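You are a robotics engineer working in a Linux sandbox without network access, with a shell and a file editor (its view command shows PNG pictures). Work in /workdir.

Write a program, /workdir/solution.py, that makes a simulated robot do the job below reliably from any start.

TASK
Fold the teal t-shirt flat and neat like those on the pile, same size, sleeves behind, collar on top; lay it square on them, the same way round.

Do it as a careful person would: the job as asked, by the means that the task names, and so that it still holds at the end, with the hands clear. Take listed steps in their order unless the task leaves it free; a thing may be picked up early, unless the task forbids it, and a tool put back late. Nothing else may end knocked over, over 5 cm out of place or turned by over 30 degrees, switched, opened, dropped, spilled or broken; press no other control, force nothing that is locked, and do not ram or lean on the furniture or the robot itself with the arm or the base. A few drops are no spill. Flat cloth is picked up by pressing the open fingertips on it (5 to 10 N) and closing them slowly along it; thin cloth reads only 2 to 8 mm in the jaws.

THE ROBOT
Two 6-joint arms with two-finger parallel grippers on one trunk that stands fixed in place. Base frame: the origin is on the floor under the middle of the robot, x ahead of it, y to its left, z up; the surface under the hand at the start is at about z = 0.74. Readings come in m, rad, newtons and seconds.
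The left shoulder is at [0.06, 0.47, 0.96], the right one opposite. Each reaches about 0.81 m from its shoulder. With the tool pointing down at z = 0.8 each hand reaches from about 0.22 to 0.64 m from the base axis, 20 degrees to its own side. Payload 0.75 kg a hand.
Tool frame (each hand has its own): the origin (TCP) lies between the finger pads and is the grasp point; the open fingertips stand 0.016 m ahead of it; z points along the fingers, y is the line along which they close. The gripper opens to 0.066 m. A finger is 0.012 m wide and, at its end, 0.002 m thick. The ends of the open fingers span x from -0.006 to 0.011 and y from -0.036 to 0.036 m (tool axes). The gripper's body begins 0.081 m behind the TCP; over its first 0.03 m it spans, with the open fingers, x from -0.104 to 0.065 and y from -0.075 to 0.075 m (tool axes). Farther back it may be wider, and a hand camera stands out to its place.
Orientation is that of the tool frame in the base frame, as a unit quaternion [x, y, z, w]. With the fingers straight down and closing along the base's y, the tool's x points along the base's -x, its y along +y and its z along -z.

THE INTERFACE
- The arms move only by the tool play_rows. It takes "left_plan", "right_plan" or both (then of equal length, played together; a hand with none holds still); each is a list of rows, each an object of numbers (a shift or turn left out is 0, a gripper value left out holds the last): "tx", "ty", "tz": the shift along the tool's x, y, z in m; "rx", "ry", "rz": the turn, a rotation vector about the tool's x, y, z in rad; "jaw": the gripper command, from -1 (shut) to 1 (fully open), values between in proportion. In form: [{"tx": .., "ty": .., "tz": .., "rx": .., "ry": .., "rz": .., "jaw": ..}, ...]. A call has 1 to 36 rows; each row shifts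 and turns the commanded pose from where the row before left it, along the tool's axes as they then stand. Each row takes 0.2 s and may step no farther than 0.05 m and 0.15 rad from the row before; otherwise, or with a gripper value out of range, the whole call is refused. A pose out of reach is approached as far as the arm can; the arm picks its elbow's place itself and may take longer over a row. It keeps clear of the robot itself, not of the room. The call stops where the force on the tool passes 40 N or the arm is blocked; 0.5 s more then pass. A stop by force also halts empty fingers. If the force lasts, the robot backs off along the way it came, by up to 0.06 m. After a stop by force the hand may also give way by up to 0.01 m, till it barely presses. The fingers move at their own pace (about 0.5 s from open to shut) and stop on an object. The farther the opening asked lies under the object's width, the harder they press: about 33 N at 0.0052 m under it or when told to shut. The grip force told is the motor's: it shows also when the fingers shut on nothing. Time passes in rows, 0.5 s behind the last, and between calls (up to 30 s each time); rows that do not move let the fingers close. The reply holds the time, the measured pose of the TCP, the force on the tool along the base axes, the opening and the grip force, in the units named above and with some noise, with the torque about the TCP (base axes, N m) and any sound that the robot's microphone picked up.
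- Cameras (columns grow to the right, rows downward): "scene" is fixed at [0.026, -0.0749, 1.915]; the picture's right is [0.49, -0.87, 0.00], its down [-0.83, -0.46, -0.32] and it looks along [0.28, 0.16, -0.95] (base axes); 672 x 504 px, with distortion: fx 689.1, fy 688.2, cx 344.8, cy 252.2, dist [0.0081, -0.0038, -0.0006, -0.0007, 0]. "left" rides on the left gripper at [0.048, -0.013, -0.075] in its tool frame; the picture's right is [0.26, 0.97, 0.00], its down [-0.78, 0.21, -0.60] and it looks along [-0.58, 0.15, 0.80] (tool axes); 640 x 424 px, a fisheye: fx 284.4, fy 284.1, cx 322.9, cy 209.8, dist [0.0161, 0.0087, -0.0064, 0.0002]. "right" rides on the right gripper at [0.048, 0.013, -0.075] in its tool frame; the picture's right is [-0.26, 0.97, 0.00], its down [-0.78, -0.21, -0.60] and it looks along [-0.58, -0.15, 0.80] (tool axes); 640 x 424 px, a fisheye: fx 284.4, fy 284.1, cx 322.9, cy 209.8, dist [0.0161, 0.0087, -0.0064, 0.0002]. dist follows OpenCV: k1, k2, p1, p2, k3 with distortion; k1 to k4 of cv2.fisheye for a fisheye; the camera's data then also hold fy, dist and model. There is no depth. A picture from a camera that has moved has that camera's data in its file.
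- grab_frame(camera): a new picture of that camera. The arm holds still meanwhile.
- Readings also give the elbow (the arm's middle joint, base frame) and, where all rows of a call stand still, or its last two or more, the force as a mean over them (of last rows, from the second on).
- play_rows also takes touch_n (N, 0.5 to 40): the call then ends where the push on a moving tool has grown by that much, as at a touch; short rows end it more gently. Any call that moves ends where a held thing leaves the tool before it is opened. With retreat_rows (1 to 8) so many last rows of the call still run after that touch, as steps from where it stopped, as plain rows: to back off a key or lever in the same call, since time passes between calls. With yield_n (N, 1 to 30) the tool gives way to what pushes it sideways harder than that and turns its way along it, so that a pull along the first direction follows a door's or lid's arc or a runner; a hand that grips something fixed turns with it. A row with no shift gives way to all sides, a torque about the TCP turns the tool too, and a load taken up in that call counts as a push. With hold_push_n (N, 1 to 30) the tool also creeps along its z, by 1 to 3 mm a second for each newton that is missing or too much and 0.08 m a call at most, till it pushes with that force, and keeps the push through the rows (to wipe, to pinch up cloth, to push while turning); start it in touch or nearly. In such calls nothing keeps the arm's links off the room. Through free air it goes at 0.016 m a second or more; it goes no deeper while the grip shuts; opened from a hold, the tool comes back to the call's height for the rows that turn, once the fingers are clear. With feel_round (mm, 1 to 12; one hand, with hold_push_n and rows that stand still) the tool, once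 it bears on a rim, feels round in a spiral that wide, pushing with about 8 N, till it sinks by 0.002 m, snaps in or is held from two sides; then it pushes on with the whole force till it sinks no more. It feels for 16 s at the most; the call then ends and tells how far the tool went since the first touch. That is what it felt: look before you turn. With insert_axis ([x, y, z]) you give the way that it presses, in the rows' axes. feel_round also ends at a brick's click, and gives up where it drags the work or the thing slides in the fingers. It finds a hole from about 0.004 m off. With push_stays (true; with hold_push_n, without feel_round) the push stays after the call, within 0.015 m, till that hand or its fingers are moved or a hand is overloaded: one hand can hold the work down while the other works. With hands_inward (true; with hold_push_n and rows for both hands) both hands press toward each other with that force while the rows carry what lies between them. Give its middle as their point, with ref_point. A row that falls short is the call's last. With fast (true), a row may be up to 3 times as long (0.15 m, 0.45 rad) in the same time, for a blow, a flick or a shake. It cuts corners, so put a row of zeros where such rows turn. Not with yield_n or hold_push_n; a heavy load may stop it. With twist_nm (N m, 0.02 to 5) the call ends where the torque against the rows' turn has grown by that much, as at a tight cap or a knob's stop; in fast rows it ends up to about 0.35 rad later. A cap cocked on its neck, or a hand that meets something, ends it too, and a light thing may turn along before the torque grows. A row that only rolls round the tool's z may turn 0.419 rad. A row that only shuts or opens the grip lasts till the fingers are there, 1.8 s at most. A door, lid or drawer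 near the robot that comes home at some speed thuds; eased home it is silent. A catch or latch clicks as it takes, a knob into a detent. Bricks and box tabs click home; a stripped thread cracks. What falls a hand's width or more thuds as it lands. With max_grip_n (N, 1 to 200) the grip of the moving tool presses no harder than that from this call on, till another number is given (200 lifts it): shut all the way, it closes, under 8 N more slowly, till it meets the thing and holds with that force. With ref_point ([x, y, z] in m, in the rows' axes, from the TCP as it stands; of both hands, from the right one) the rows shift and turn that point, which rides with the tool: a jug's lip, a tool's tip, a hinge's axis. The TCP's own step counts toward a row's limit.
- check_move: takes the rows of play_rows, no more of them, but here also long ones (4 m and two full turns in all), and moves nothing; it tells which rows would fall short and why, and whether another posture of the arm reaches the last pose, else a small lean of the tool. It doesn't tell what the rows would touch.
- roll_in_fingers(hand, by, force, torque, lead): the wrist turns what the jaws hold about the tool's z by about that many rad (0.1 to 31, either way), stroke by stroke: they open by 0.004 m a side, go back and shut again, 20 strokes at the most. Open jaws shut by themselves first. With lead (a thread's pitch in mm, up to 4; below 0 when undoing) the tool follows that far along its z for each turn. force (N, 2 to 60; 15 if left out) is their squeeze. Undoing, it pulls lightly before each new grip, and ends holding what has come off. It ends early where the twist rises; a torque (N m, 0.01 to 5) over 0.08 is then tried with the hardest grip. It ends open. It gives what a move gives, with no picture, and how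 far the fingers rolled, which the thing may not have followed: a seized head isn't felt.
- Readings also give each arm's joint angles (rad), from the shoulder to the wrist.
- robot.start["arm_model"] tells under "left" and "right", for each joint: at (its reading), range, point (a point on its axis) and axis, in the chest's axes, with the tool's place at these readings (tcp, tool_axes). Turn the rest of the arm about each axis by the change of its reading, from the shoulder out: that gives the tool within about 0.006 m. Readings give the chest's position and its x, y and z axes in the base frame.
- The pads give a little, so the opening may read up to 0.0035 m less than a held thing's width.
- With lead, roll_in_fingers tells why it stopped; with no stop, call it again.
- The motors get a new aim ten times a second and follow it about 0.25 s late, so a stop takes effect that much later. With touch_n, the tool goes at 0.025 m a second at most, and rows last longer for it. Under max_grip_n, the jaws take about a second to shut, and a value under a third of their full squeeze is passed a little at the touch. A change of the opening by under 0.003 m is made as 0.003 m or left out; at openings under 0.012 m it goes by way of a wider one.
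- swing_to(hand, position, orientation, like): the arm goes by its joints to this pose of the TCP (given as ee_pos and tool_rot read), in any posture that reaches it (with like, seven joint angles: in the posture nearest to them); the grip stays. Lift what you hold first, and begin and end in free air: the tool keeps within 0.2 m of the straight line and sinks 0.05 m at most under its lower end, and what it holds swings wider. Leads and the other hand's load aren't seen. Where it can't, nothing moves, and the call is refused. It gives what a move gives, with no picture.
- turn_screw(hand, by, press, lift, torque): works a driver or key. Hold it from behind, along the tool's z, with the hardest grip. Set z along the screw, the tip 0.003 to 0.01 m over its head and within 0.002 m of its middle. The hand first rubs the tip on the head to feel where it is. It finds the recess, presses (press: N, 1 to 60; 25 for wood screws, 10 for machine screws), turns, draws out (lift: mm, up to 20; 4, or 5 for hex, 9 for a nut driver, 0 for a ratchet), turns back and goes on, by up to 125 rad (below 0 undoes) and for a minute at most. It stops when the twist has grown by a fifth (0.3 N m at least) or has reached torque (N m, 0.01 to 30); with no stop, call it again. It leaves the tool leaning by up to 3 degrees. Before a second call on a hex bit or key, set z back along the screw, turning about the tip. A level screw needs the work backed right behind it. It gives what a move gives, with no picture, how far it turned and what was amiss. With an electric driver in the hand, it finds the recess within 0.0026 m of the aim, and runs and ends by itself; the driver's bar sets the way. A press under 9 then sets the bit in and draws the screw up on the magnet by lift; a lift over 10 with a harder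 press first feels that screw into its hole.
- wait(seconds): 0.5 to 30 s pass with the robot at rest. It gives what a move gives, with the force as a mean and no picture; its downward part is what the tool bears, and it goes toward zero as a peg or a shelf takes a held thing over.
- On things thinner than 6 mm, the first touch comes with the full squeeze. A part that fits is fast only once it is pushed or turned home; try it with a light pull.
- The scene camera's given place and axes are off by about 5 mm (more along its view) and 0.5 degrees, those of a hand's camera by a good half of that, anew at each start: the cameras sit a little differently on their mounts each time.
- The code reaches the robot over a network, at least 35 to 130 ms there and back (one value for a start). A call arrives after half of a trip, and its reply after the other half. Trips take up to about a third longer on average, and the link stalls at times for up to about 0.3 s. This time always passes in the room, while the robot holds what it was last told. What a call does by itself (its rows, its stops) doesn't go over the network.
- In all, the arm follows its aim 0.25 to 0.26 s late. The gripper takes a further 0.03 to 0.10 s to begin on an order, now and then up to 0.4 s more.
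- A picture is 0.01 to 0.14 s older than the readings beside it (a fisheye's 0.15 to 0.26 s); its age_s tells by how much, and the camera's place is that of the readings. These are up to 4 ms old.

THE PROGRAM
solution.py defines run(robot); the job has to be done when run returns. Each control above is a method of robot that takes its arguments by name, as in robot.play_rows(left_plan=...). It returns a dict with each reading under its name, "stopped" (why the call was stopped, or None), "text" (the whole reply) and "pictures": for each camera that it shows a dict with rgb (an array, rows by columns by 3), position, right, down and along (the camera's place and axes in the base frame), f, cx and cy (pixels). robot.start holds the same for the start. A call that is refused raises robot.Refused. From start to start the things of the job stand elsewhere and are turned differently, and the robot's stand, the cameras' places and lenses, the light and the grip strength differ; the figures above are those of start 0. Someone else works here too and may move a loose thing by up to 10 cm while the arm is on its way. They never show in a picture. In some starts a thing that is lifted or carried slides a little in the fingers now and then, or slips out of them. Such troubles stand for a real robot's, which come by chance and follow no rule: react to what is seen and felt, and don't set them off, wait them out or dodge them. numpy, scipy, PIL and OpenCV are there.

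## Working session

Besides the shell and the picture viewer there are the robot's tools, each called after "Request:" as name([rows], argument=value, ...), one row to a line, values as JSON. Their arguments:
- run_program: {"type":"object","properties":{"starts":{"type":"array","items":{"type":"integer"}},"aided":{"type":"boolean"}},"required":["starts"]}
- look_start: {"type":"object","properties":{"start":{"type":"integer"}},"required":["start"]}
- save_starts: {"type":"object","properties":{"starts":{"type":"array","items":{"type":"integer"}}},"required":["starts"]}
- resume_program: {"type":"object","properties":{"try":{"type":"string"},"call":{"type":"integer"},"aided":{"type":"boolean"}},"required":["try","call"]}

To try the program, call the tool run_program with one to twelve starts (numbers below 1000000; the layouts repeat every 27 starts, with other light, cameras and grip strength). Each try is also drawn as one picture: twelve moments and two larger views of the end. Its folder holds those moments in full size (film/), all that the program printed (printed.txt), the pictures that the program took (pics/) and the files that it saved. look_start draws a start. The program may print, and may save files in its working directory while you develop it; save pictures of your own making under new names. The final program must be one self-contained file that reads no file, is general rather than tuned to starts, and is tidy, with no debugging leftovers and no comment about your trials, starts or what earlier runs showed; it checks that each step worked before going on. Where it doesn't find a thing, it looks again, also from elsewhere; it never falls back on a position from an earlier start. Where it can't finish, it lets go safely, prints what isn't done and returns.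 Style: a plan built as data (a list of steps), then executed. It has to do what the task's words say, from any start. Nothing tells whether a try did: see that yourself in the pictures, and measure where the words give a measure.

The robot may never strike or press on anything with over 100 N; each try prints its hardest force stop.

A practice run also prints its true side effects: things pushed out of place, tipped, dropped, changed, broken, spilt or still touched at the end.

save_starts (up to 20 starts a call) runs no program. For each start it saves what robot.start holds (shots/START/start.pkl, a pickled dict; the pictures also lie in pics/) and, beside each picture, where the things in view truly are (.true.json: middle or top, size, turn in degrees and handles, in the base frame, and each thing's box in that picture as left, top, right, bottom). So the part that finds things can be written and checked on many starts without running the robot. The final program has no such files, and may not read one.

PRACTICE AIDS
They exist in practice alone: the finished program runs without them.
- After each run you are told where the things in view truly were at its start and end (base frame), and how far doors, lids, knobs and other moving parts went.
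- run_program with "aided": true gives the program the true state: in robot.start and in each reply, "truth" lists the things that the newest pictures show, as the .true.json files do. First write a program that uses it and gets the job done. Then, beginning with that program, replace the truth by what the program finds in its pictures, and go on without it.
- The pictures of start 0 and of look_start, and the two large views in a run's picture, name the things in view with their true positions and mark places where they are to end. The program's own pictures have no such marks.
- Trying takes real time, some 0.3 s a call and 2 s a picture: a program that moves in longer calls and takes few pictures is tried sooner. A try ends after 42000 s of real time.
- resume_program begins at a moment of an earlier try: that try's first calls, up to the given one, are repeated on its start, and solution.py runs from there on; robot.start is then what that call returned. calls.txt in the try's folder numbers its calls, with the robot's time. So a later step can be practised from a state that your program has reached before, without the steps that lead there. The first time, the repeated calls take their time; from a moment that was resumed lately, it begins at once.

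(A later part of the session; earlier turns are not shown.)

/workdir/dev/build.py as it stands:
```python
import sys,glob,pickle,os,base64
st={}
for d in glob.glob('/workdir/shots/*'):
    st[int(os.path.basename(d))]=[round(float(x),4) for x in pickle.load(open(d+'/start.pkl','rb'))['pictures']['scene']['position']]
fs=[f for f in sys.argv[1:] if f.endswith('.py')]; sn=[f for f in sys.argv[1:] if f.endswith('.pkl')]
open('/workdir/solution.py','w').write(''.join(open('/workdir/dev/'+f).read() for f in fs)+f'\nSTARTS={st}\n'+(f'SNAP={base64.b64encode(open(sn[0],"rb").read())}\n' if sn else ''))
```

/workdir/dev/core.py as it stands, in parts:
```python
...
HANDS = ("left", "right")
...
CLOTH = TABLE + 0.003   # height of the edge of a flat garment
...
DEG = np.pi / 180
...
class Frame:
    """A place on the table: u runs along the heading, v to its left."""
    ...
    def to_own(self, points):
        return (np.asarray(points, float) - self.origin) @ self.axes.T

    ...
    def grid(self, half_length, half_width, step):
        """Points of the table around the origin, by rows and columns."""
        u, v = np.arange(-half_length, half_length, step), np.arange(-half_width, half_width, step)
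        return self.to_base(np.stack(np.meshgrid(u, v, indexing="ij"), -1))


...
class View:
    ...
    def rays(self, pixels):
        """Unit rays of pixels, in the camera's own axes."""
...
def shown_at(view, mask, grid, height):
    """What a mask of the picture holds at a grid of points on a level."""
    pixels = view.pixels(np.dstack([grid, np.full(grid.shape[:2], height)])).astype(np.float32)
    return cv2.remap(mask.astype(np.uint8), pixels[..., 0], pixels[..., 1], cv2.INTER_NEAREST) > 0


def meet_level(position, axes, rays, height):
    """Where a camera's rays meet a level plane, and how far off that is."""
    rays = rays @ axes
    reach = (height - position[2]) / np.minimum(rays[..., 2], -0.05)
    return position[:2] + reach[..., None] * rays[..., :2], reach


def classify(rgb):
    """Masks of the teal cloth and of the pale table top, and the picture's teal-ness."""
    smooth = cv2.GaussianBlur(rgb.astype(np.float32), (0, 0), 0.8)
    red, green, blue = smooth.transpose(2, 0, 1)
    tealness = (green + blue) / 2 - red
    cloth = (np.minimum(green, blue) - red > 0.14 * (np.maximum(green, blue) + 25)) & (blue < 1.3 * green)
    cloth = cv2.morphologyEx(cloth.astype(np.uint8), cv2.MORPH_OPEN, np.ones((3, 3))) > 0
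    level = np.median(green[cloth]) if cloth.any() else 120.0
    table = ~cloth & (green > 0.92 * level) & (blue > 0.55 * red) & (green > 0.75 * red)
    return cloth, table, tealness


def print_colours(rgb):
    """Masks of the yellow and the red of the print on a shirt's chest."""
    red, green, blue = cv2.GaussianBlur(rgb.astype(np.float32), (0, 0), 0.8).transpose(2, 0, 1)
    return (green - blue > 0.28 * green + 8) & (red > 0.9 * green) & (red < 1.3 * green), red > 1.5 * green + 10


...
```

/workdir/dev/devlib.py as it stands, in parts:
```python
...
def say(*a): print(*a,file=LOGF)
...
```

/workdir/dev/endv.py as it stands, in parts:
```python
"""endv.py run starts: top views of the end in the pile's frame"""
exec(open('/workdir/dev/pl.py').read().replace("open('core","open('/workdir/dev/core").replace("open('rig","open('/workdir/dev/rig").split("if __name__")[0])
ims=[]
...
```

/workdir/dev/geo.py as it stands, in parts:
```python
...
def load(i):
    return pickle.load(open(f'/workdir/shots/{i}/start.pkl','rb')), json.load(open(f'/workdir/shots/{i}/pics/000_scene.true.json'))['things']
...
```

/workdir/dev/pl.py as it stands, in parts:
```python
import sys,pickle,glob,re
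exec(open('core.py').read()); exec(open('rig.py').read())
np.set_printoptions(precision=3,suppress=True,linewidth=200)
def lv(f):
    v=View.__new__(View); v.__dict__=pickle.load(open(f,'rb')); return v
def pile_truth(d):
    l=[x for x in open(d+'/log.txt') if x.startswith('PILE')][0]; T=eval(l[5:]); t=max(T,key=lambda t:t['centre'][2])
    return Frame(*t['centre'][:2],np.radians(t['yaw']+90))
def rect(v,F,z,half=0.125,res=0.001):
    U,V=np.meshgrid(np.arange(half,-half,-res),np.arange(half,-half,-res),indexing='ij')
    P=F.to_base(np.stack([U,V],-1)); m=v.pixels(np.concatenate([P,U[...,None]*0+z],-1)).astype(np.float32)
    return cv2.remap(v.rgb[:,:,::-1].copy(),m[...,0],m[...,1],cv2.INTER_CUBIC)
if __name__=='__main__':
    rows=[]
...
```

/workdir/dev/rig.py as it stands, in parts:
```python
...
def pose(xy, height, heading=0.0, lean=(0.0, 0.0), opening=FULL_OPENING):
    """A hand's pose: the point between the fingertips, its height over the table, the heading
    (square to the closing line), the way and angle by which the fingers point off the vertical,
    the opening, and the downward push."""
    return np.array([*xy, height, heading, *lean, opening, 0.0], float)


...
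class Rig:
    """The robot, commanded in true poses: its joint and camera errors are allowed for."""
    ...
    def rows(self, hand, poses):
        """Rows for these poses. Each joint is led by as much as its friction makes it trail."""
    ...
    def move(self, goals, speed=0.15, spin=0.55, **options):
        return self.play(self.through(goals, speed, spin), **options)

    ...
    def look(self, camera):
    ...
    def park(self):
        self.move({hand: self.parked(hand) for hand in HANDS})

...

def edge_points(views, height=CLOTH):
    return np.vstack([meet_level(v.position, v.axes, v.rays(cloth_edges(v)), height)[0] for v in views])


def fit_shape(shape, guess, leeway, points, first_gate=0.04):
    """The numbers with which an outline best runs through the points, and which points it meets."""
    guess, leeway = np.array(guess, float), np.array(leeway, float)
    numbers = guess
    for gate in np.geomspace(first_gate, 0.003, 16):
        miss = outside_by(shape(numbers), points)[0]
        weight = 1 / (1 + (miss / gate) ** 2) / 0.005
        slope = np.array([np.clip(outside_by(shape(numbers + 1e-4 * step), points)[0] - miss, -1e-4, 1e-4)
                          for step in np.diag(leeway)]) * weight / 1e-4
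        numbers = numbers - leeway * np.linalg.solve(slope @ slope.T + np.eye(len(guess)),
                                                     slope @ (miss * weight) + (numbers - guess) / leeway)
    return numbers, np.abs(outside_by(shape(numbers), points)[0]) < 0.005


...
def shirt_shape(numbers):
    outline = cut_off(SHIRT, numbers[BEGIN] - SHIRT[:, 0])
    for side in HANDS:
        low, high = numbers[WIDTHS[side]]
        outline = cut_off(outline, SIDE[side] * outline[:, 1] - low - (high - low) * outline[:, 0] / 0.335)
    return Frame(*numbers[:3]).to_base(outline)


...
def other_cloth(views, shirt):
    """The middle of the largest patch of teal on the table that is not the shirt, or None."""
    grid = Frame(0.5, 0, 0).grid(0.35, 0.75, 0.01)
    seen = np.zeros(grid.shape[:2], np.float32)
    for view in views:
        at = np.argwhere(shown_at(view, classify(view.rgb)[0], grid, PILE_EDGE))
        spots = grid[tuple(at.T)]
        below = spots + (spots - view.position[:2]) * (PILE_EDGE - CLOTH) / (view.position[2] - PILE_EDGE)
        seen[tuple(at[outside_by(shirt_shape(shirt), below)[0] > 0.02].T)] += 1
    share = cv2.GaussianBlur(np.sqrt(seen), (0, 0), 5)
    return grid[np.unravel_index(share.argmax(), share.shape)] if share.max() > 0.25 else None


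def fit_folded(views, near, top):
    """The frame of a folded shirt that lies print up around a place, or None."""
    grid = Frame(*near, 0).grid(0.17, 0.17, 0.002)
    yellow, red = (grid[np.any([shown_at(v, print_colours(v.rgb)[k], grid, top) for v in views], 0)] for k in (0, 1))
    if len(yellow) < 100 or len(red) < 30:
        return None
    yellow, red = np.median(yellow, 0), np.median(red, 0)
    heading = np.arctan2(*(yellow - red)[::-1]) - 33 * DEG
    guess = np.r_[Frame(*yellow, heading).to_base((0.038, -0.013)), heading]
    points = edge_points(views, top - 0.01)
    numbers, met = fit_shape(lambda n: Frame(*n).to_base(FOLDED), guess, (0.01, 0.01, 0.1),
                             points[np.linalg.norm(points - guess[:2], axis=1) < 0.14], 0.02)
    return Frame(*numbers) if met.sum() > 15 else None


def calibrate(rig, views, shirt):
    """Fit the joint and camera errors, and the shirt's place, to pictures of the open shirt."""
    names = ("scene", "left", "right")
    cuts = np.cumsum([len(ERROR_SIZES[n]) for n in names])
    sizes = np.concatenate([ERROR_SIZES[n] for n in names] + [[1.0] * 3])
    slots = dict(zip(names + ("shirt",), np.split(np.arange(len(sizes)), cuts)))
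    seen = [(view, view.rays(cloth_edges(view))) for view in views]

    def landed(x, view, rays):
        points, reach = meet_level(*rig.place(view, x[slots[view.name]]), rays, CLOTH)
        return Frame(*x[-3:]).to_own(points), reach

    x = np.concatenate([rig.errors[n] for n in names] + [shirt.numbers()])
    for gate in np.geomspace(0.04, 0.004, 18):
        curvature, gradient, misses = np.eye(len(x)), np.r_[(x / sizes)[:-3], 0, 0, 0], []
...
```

View /workdir/pics/m.png

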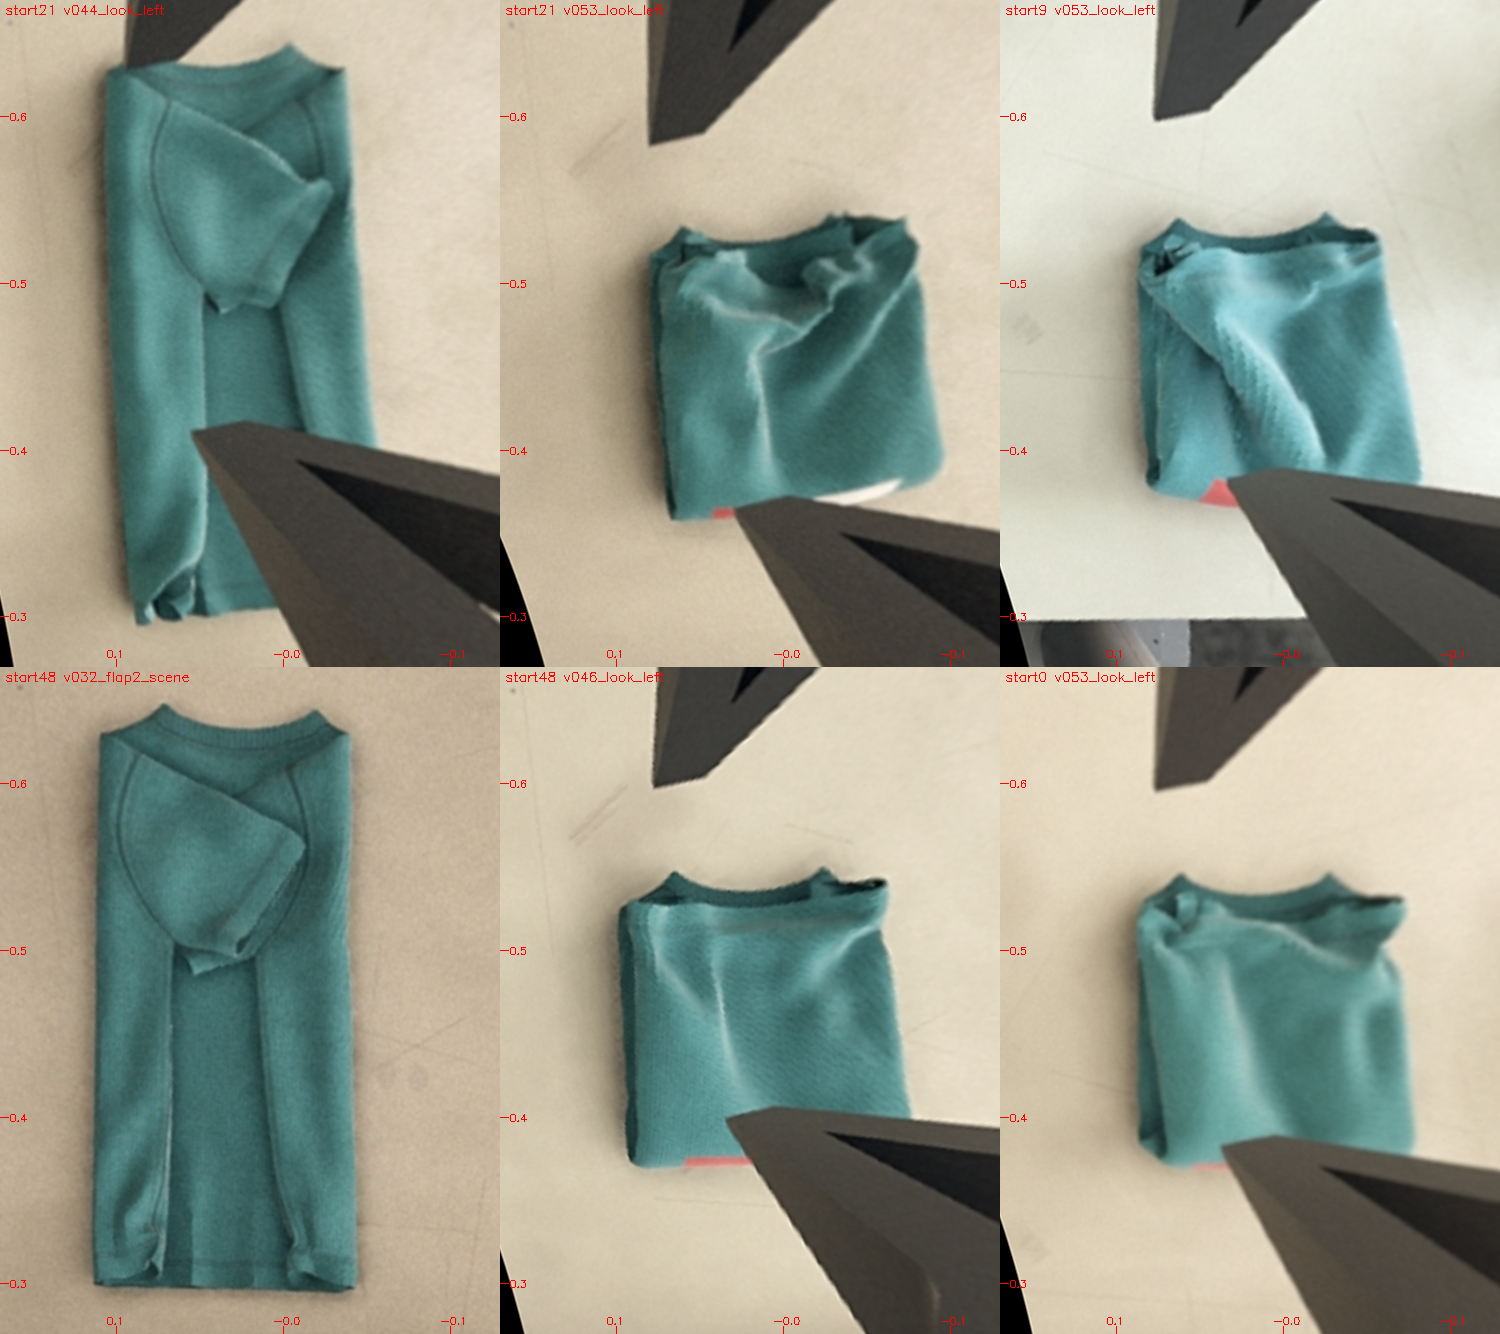

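```bash
cd /workdir/dev; cat > ov.py <<'E'
"""ov.py z snap files...: ortho views with the measured outline and the edge points"""
exec(open('/workdir/dev/pl.py').read().replace("open('core","open('/workdir/dev/core").replace("open('rig","open('/workdir/dev/rig").split("if __name__")[0])
import os
z=float(sys.argv[1]); ims=[]
for f in sys.argv[3:]:
    S=pickle.load(open(os.path.dirname(f)+f'/snap_{sys.argv[2]}.pkl','rb')); n=S['shirt']; O=shirt_shape(n); F=Frame(*((O.max(0)+O.min(0))/2),0); half=max(0.14,np.ptp(O,axis=0).max()/2+0.03); res=2*half/375
    v=lv(f); im=rect(v,F,z,half,res)[:375,:375].copy(); px=lambda P:((half-F.to_own(P)[:,::-1])/res).astype(np.int32)
    cv2.polylines(im,[px(O)],True,(0,0,255),1)
    for p in px(edge_points([v],z)): cv2.circle(im,tuple(int(x) for x in p),1,(0,255,255),-1)
    cv2.putText(im,f[4:-4],(3,14),0,0.45,(0,0,255)); ims.append(im)
while len(ims)%4: ims.append(ims[0]*0)
cv2.imwrite('/workdir/pics/m.png',np.vstack([np.hstack(ims[i:i+4]) for i in range(0,len(ims),4)]))
E
cd ../runs; python3 ../dev/ov.py 0.751 half $(for s in 26 3; do ls 016_start$s/v*_look_*.pkl | awk -F'/v' '{print $2+0, $0}' | sort -n | awk -v h=$(ls 016_start$s/v*_half_scene.pkl | sed -E 's/.*v0*([0-9]+)_.*/\1/') '$1<h{print $2}' | tail -3; ls 016_start$s/v*_over_right.pkl | tail -1; done)
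```

```text
(no output)
```

View /workdir/pics/m.png

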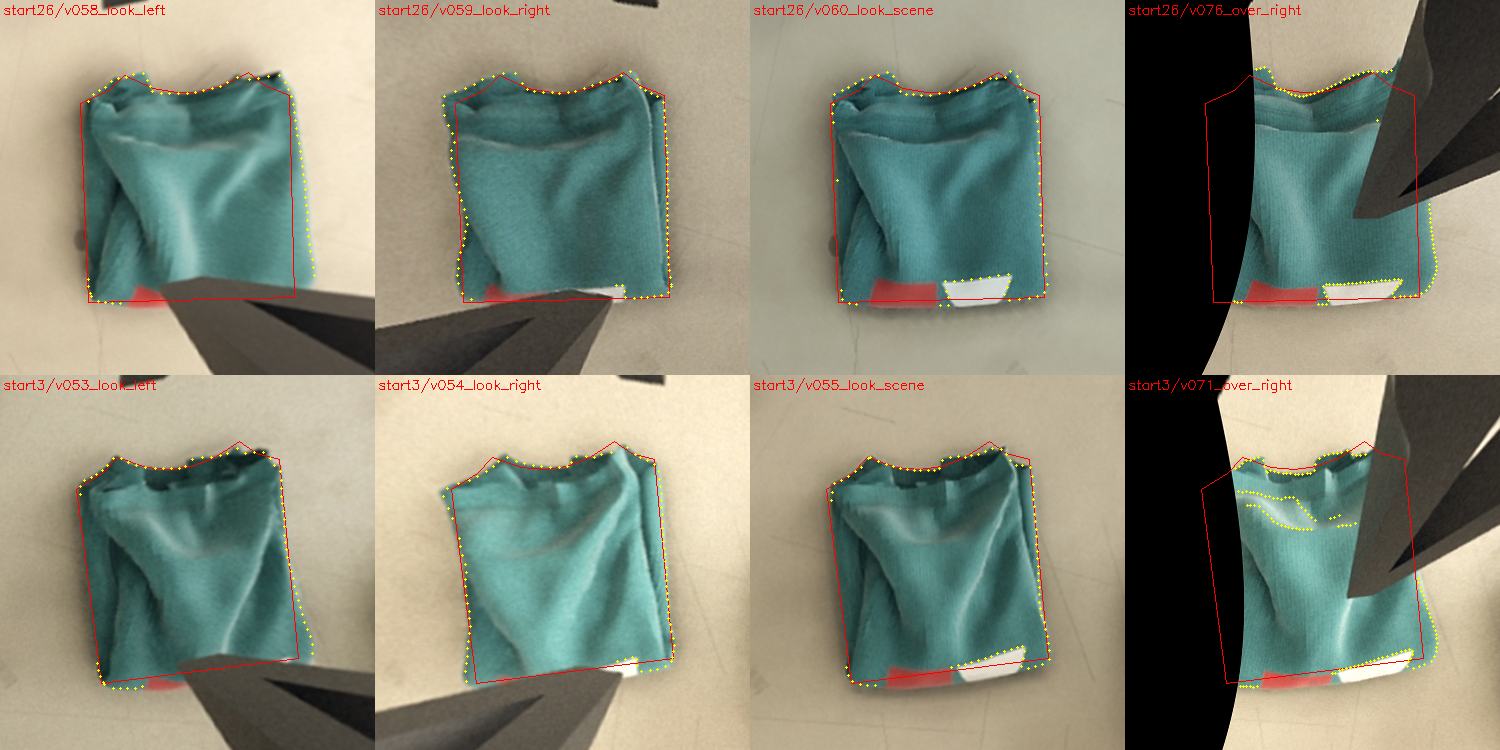

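```bash
cd /workdir/dev; cat > e12.py <<'E'

def run(robot):
    rig=Rig(robot); rig.park()
    for name,hl,hr in (('away',90,-90),('same',-90,-90),('facing',-90,90)):
        def P(x,h,t,sp=0.05,yc=0.03,roll=0): return {'left':pose((x,yc+sp),h,hl*DEG,(roll*DEG,-t*DEG),0.03),'right':pose((x,yc-sp),h,hr*DEG,(roll*DEG,t*DEG),0.03)}
        rig.move(P(0.36,0.15,25,0.17)); 
        for x,h,roll in ((0.315,0.04,3),(0.29,0.16,0),(0.50,0.03,12)):
            for t in (8,12,16,20,24,28,32):
                try:
                    a,b=P(x,h,t,0.15,roll=roll),P(x,h,t,roll=roll)
                    r=robot.check_move(**{k+'_plan':rig.rows(k,[a[k],b[k]])[0] for k in HANDS})['text']
                except (Trouble,robot.Refused) as e: r=str(e)
                say(name,x,t,r[:170].replace('\n',' '))
                if 'every row' in r and 'short' not in r: break
        rig.park()
    for k in range(3): rig.look(('left','right','scene')[k])
    rig.move({'left':pose((0.42,0.25),0.12,90*DEG),'right':pose((0.42,-0.05),0.10,90*DEG,(0,35*DEG))}); rig.look('right')
    rig.move({'left':pose((0.42,0.25),0.12,0*DEG)}); rig.look('right')
E
python3 build.py core.py rig.py devlib.py job.py e12.py
```

```text
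(no output)
```

Request:
run_program(starts=[21], aided=true)

```text
start 21: the program ran to its end; ended at 40 s after 27 calls; force stops 0; side effects: none; picture: runs/017_start21/film.png
truly, at the start (base frame, m): teal t-shirt middle [0.453, 0.015, 0.742], its own corners (two of the hem, then the upper outer ends) [[0.277, -0.128, 0.742], [0.264, 0.141, 0.745], [0.53, 0.228, 0.743], [0.55, -0.19, 0.743]], the middle of its top edge [0.613, 0.023, 0.742], 100% lying open; folded teal t-shirt middle [0.457, -0.418, 0.77], turned -117.0 degrees; folded teal t-shirt middle [0.45, -0.426, 0.75], turned -119.0 degrees
truly, at the end (base frame, m): teal t-shirt middle [0.453, 0.015, 0.742], its own corners (two of the hem, then the upper outer ends) [[0.277, -0.128, 0.742], [0.264, 0.141, 0.745], [0.53, 0.228, 0.743], [0.55, -0.19, 0.743]], the middle of its top edge [0.613, 0.023, 0.742], 100% lying open; folded teal t-shirt middle [0.457, -0.418, 0.77], turned -117.0 degrees; folded teal t-shirt middle [0.45, -0.426, 0.75], turned -119.0 degrees
```

```bash
cd /workdir/runs; grep -E '^(away|same|facing)|\|' 017_start21/log.txt | cut -c1-200; python3 ../dev/vm.py 2 $(ls 017_start21/v*.pkl | tail -2)
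```

```text
away 0.315 8 every row is in reach
away 0.29 8 every row is in reach
away 0.5 8 every row is in reach
same 0.315 8 every row is in reach
same 0.29 8 every row is in reach
same 0.5 8 every row is in reach
facing 0.315 8 every row is in reach
facing 0.29 8 every row is in reach
facing 0.5 8 every row is in reach
```

View /workdir/pics/m.png

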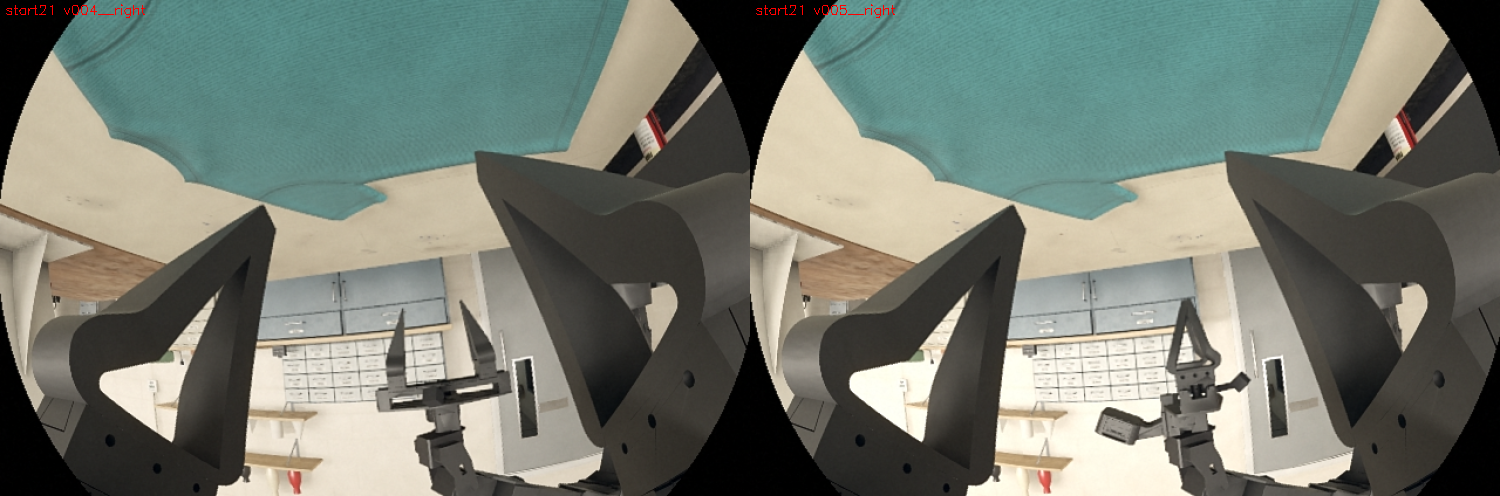

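```bash
cd /workdir/dev; python3 - <<'E'
s=open('core.py').read()
s=s[:s.index("def classify(")]+'''def colours(rgb):
    """Masks of a picture's teal cloth, the yellow and red of its print and the table; and its teal-ness."""
    red, green, blue = cv2.GaussianBlur(rgb.astype(np.float32), (0, 0), 0.8).transpose(2, 0, 1)
    teal = (np.minimum(green, blue) - red > 0.14 * (np.maximum(green, blue) + 25)) & (blue < 1.3 * green)
    teal = cv2.morphologyEx(teal.astype(np.uint8), cv2.MORPH_OPEN, np.ones((3, 3))) > 0
    level = np.median(green[teal]) if teal.any() else 120.0
    bright = (green > 0.92 * level) | (green > 0.65 * level) & (red > 1.1 * blue)
    return {"teal": teal, "red": (red > 1.5 * green + 10) & (blue > 0.7 * green),
            "yellow": (green - blue > 0.28 * green + 8) & (red > 0.9 * green) & (red < 1.3 * green),
            "table": ~teal & bright & (blue > 0.55 * red) & (green > 0.75 * red),
            "tealness": (green + blue) / 2 - red}


def cloth_edges(view, spacing=4):
    """Pixels (to a fraction) where cloth borders on bare table, and the way out from each."""
    seen = colours(view.rgb)
    beside = cv2.dilate(seen["teal"].astype(np.uint8), np.ones((41, 41))) > 0
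    cloth = cv2.morphologyEx((seen["teal"] | seen["red"] & beside).astype(np.uint8), cv2.MORPH_CLOSE, np.ones((5, 5)))
    found, steps = [np.zeros((0, 4))], np.arange(-4.0, 7.1, 0.5)
    for contour in cv2.findContours(cloth, cv2.RETR_EXTERNAL, cv2.CHAIN_APPROX_NONE)[0]:
        line = contour[:, 0].astype(np.float32)
        if len(line) < 60:
            continue
        ahead = np.roll(line, -4, 0) - np.roll(line, 4, 0)
        normal = np.c_[-ahead[:, 1], ahead[:, 0]] / (np.linalg.norm(ahead, axis=1, keepdims=True) + 1e-6)
        line, normal = line[::spacing], normal[::spacing]
        probes = (line[:, None] + steps[:, None] * normal[:, None]).astype(np.float32)
        profile, on_table, on_cloth = (
            cv2.remap(image.astype(np.float32), probes[..., 0], probes[..., 1], cv2.INTER_LINEAR)
            for image in (seen["tealness"], seen["table"], cloth))
        profile = np.abs(profile[:, :17] - profile[:, 15:18].mean(1, keepdims=True))
        within = np.clip(0.5 + (profile - profile[:, :3].mean(1, keepdims=True) / 2) / 12, 0, 1)
        offset = steps[0] - 0.25 + 0.5 * within.sum(1)
        good = (on_table[:, -6:].min(1) > 0.5) & (on_cloth[:, :3].min(1) > 0.5)
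        found.append(np.c_[line + offset[:, None] * normal, normal][good])
    return np.hsplit(np.vstack(found), 2)


def edge_points(views, thickness=0.0, base=CLOTH):
    """Where on the table pictures show the outline of cloth of this thickness."""
    found = []
    for view in views:
        pixels, normals = cloth_edges(view)
        points, along = (meet_level(view.position, view.axes, view.rays(p), base)[0]
                         for p in (pixels, pixels + normals[:, ::-1] * (1, -1)))
        out = (along - points)[:, ::-1] * (1, -1)
        out /= np.linalg.norm(out, axis=1, keepdims=True) + 1e-9
        slant = (points - view.position[:2]) / (view.position[2] - base)
        facing_away = (out * slant).sum(1, keepdims=True) > 0
        found.append(points - slant * thickness * np.where(facing_away, 0.85, 0.3))
    return np.vstack(found)
'''
open('core.py','w').write(s)
s=open('rig.py').read()
old=s[s.index("def edge_points("):s.index("def fit_shape(")]
s=s.replace(old,'')
s=s.replace("classify(view.rgb)[0]",'colours(view.rgb)["teal"]')
s=s.replace("view.rays(cloth_edges(view)))","view.rays(cloth_edges(view)[0]))")
s=s.replace('''    yellow, red = (grid[np.any([shown_at(v, print_colours(v.rgb)[k], grid, top) for v in views], 0)] for k in (0, 1))
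''','''    yellow, red = (grid[np.any([shown_at(v, colours(v.rgb)[colour], grid, top) for v in views], 0)]
                   for colour in ("yellow", "red"))
''').replace("points = edge_points(views, top - 0.01)","points = edge_points(views, 0.02, top - 0.022)")
open('rig.py','w').write(s)
E
cat > t1.py <<'E'
exec(open('pl.py').read().split("if __name__")[0])
v=lv('../runs/016_start26/v058_look_left.pkl'); px,nn=cloth_edges(v)
P=meet_level(v.position,v.axes,v.rays(px),CLOTH)[0]; Q=meet_level(v.position,v.axes,v.rays(px+nn),CLOTH)[0]; A=meet_level(v.position,v.axes,v.rays(px+nn[:,::-1]*(1,-1)),CLOTH)[0]
print('outward sign',np.mean((((A-P)[:,::-1]*(1,-1))*(Q-P)).sum(1)>0))
for s in (2,3,7,9,12,14,18,19,22,23,24,26):
    d=f'../runs/015_start{s}'; T=pile_truth(d); V=[lv(f) for f in sorted(glob.glob(d+'/v*_pile_right.pkl'))]
    F=fit_folded(V[:2],T.origin+[0.02,-0.01],0.78); print(s,(T.to_own(F.origin)*1000).round(0),np.degrees(F.heading-T.heading).round(1),end='; ')
E
python3 t1.py; sed -i 's/edge_points(\[v\],z)/edge_points([v],TH)/; s/^z=float(sys.argv\[1\])/TH=float(sys.argv[1]); z=0.745+TH\/2/' ov.py; cd ../runs; python3 ../dev/ov.py 0.028 half 016_start26/v0{58,59,60}_look*.pkl 016_start26/v076_over_right.pkl 016_start3/v0{53,54,55}_look*.pkl 016_start3/v071_over_right.pkl
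```

```text
outward sign 1.0
2 [-6. -6.] 0.0; 3 [5. 0.] 1.3; 7 [ 4. -6.] 0.8; 9 [13. -3.] 1.7; 12 [ 2. -6.] 0.4; 14 [-3. -6.] 0.1; 18 [ 1. -4.] 0.9; 19 [4. 2.] 0.8; 22 [-1. -2.] 1.1; 23 [-5.  1.] 1.6; 24 [2. 0.] 1.2; 26 [ 2. -3.] 0.2; 
```

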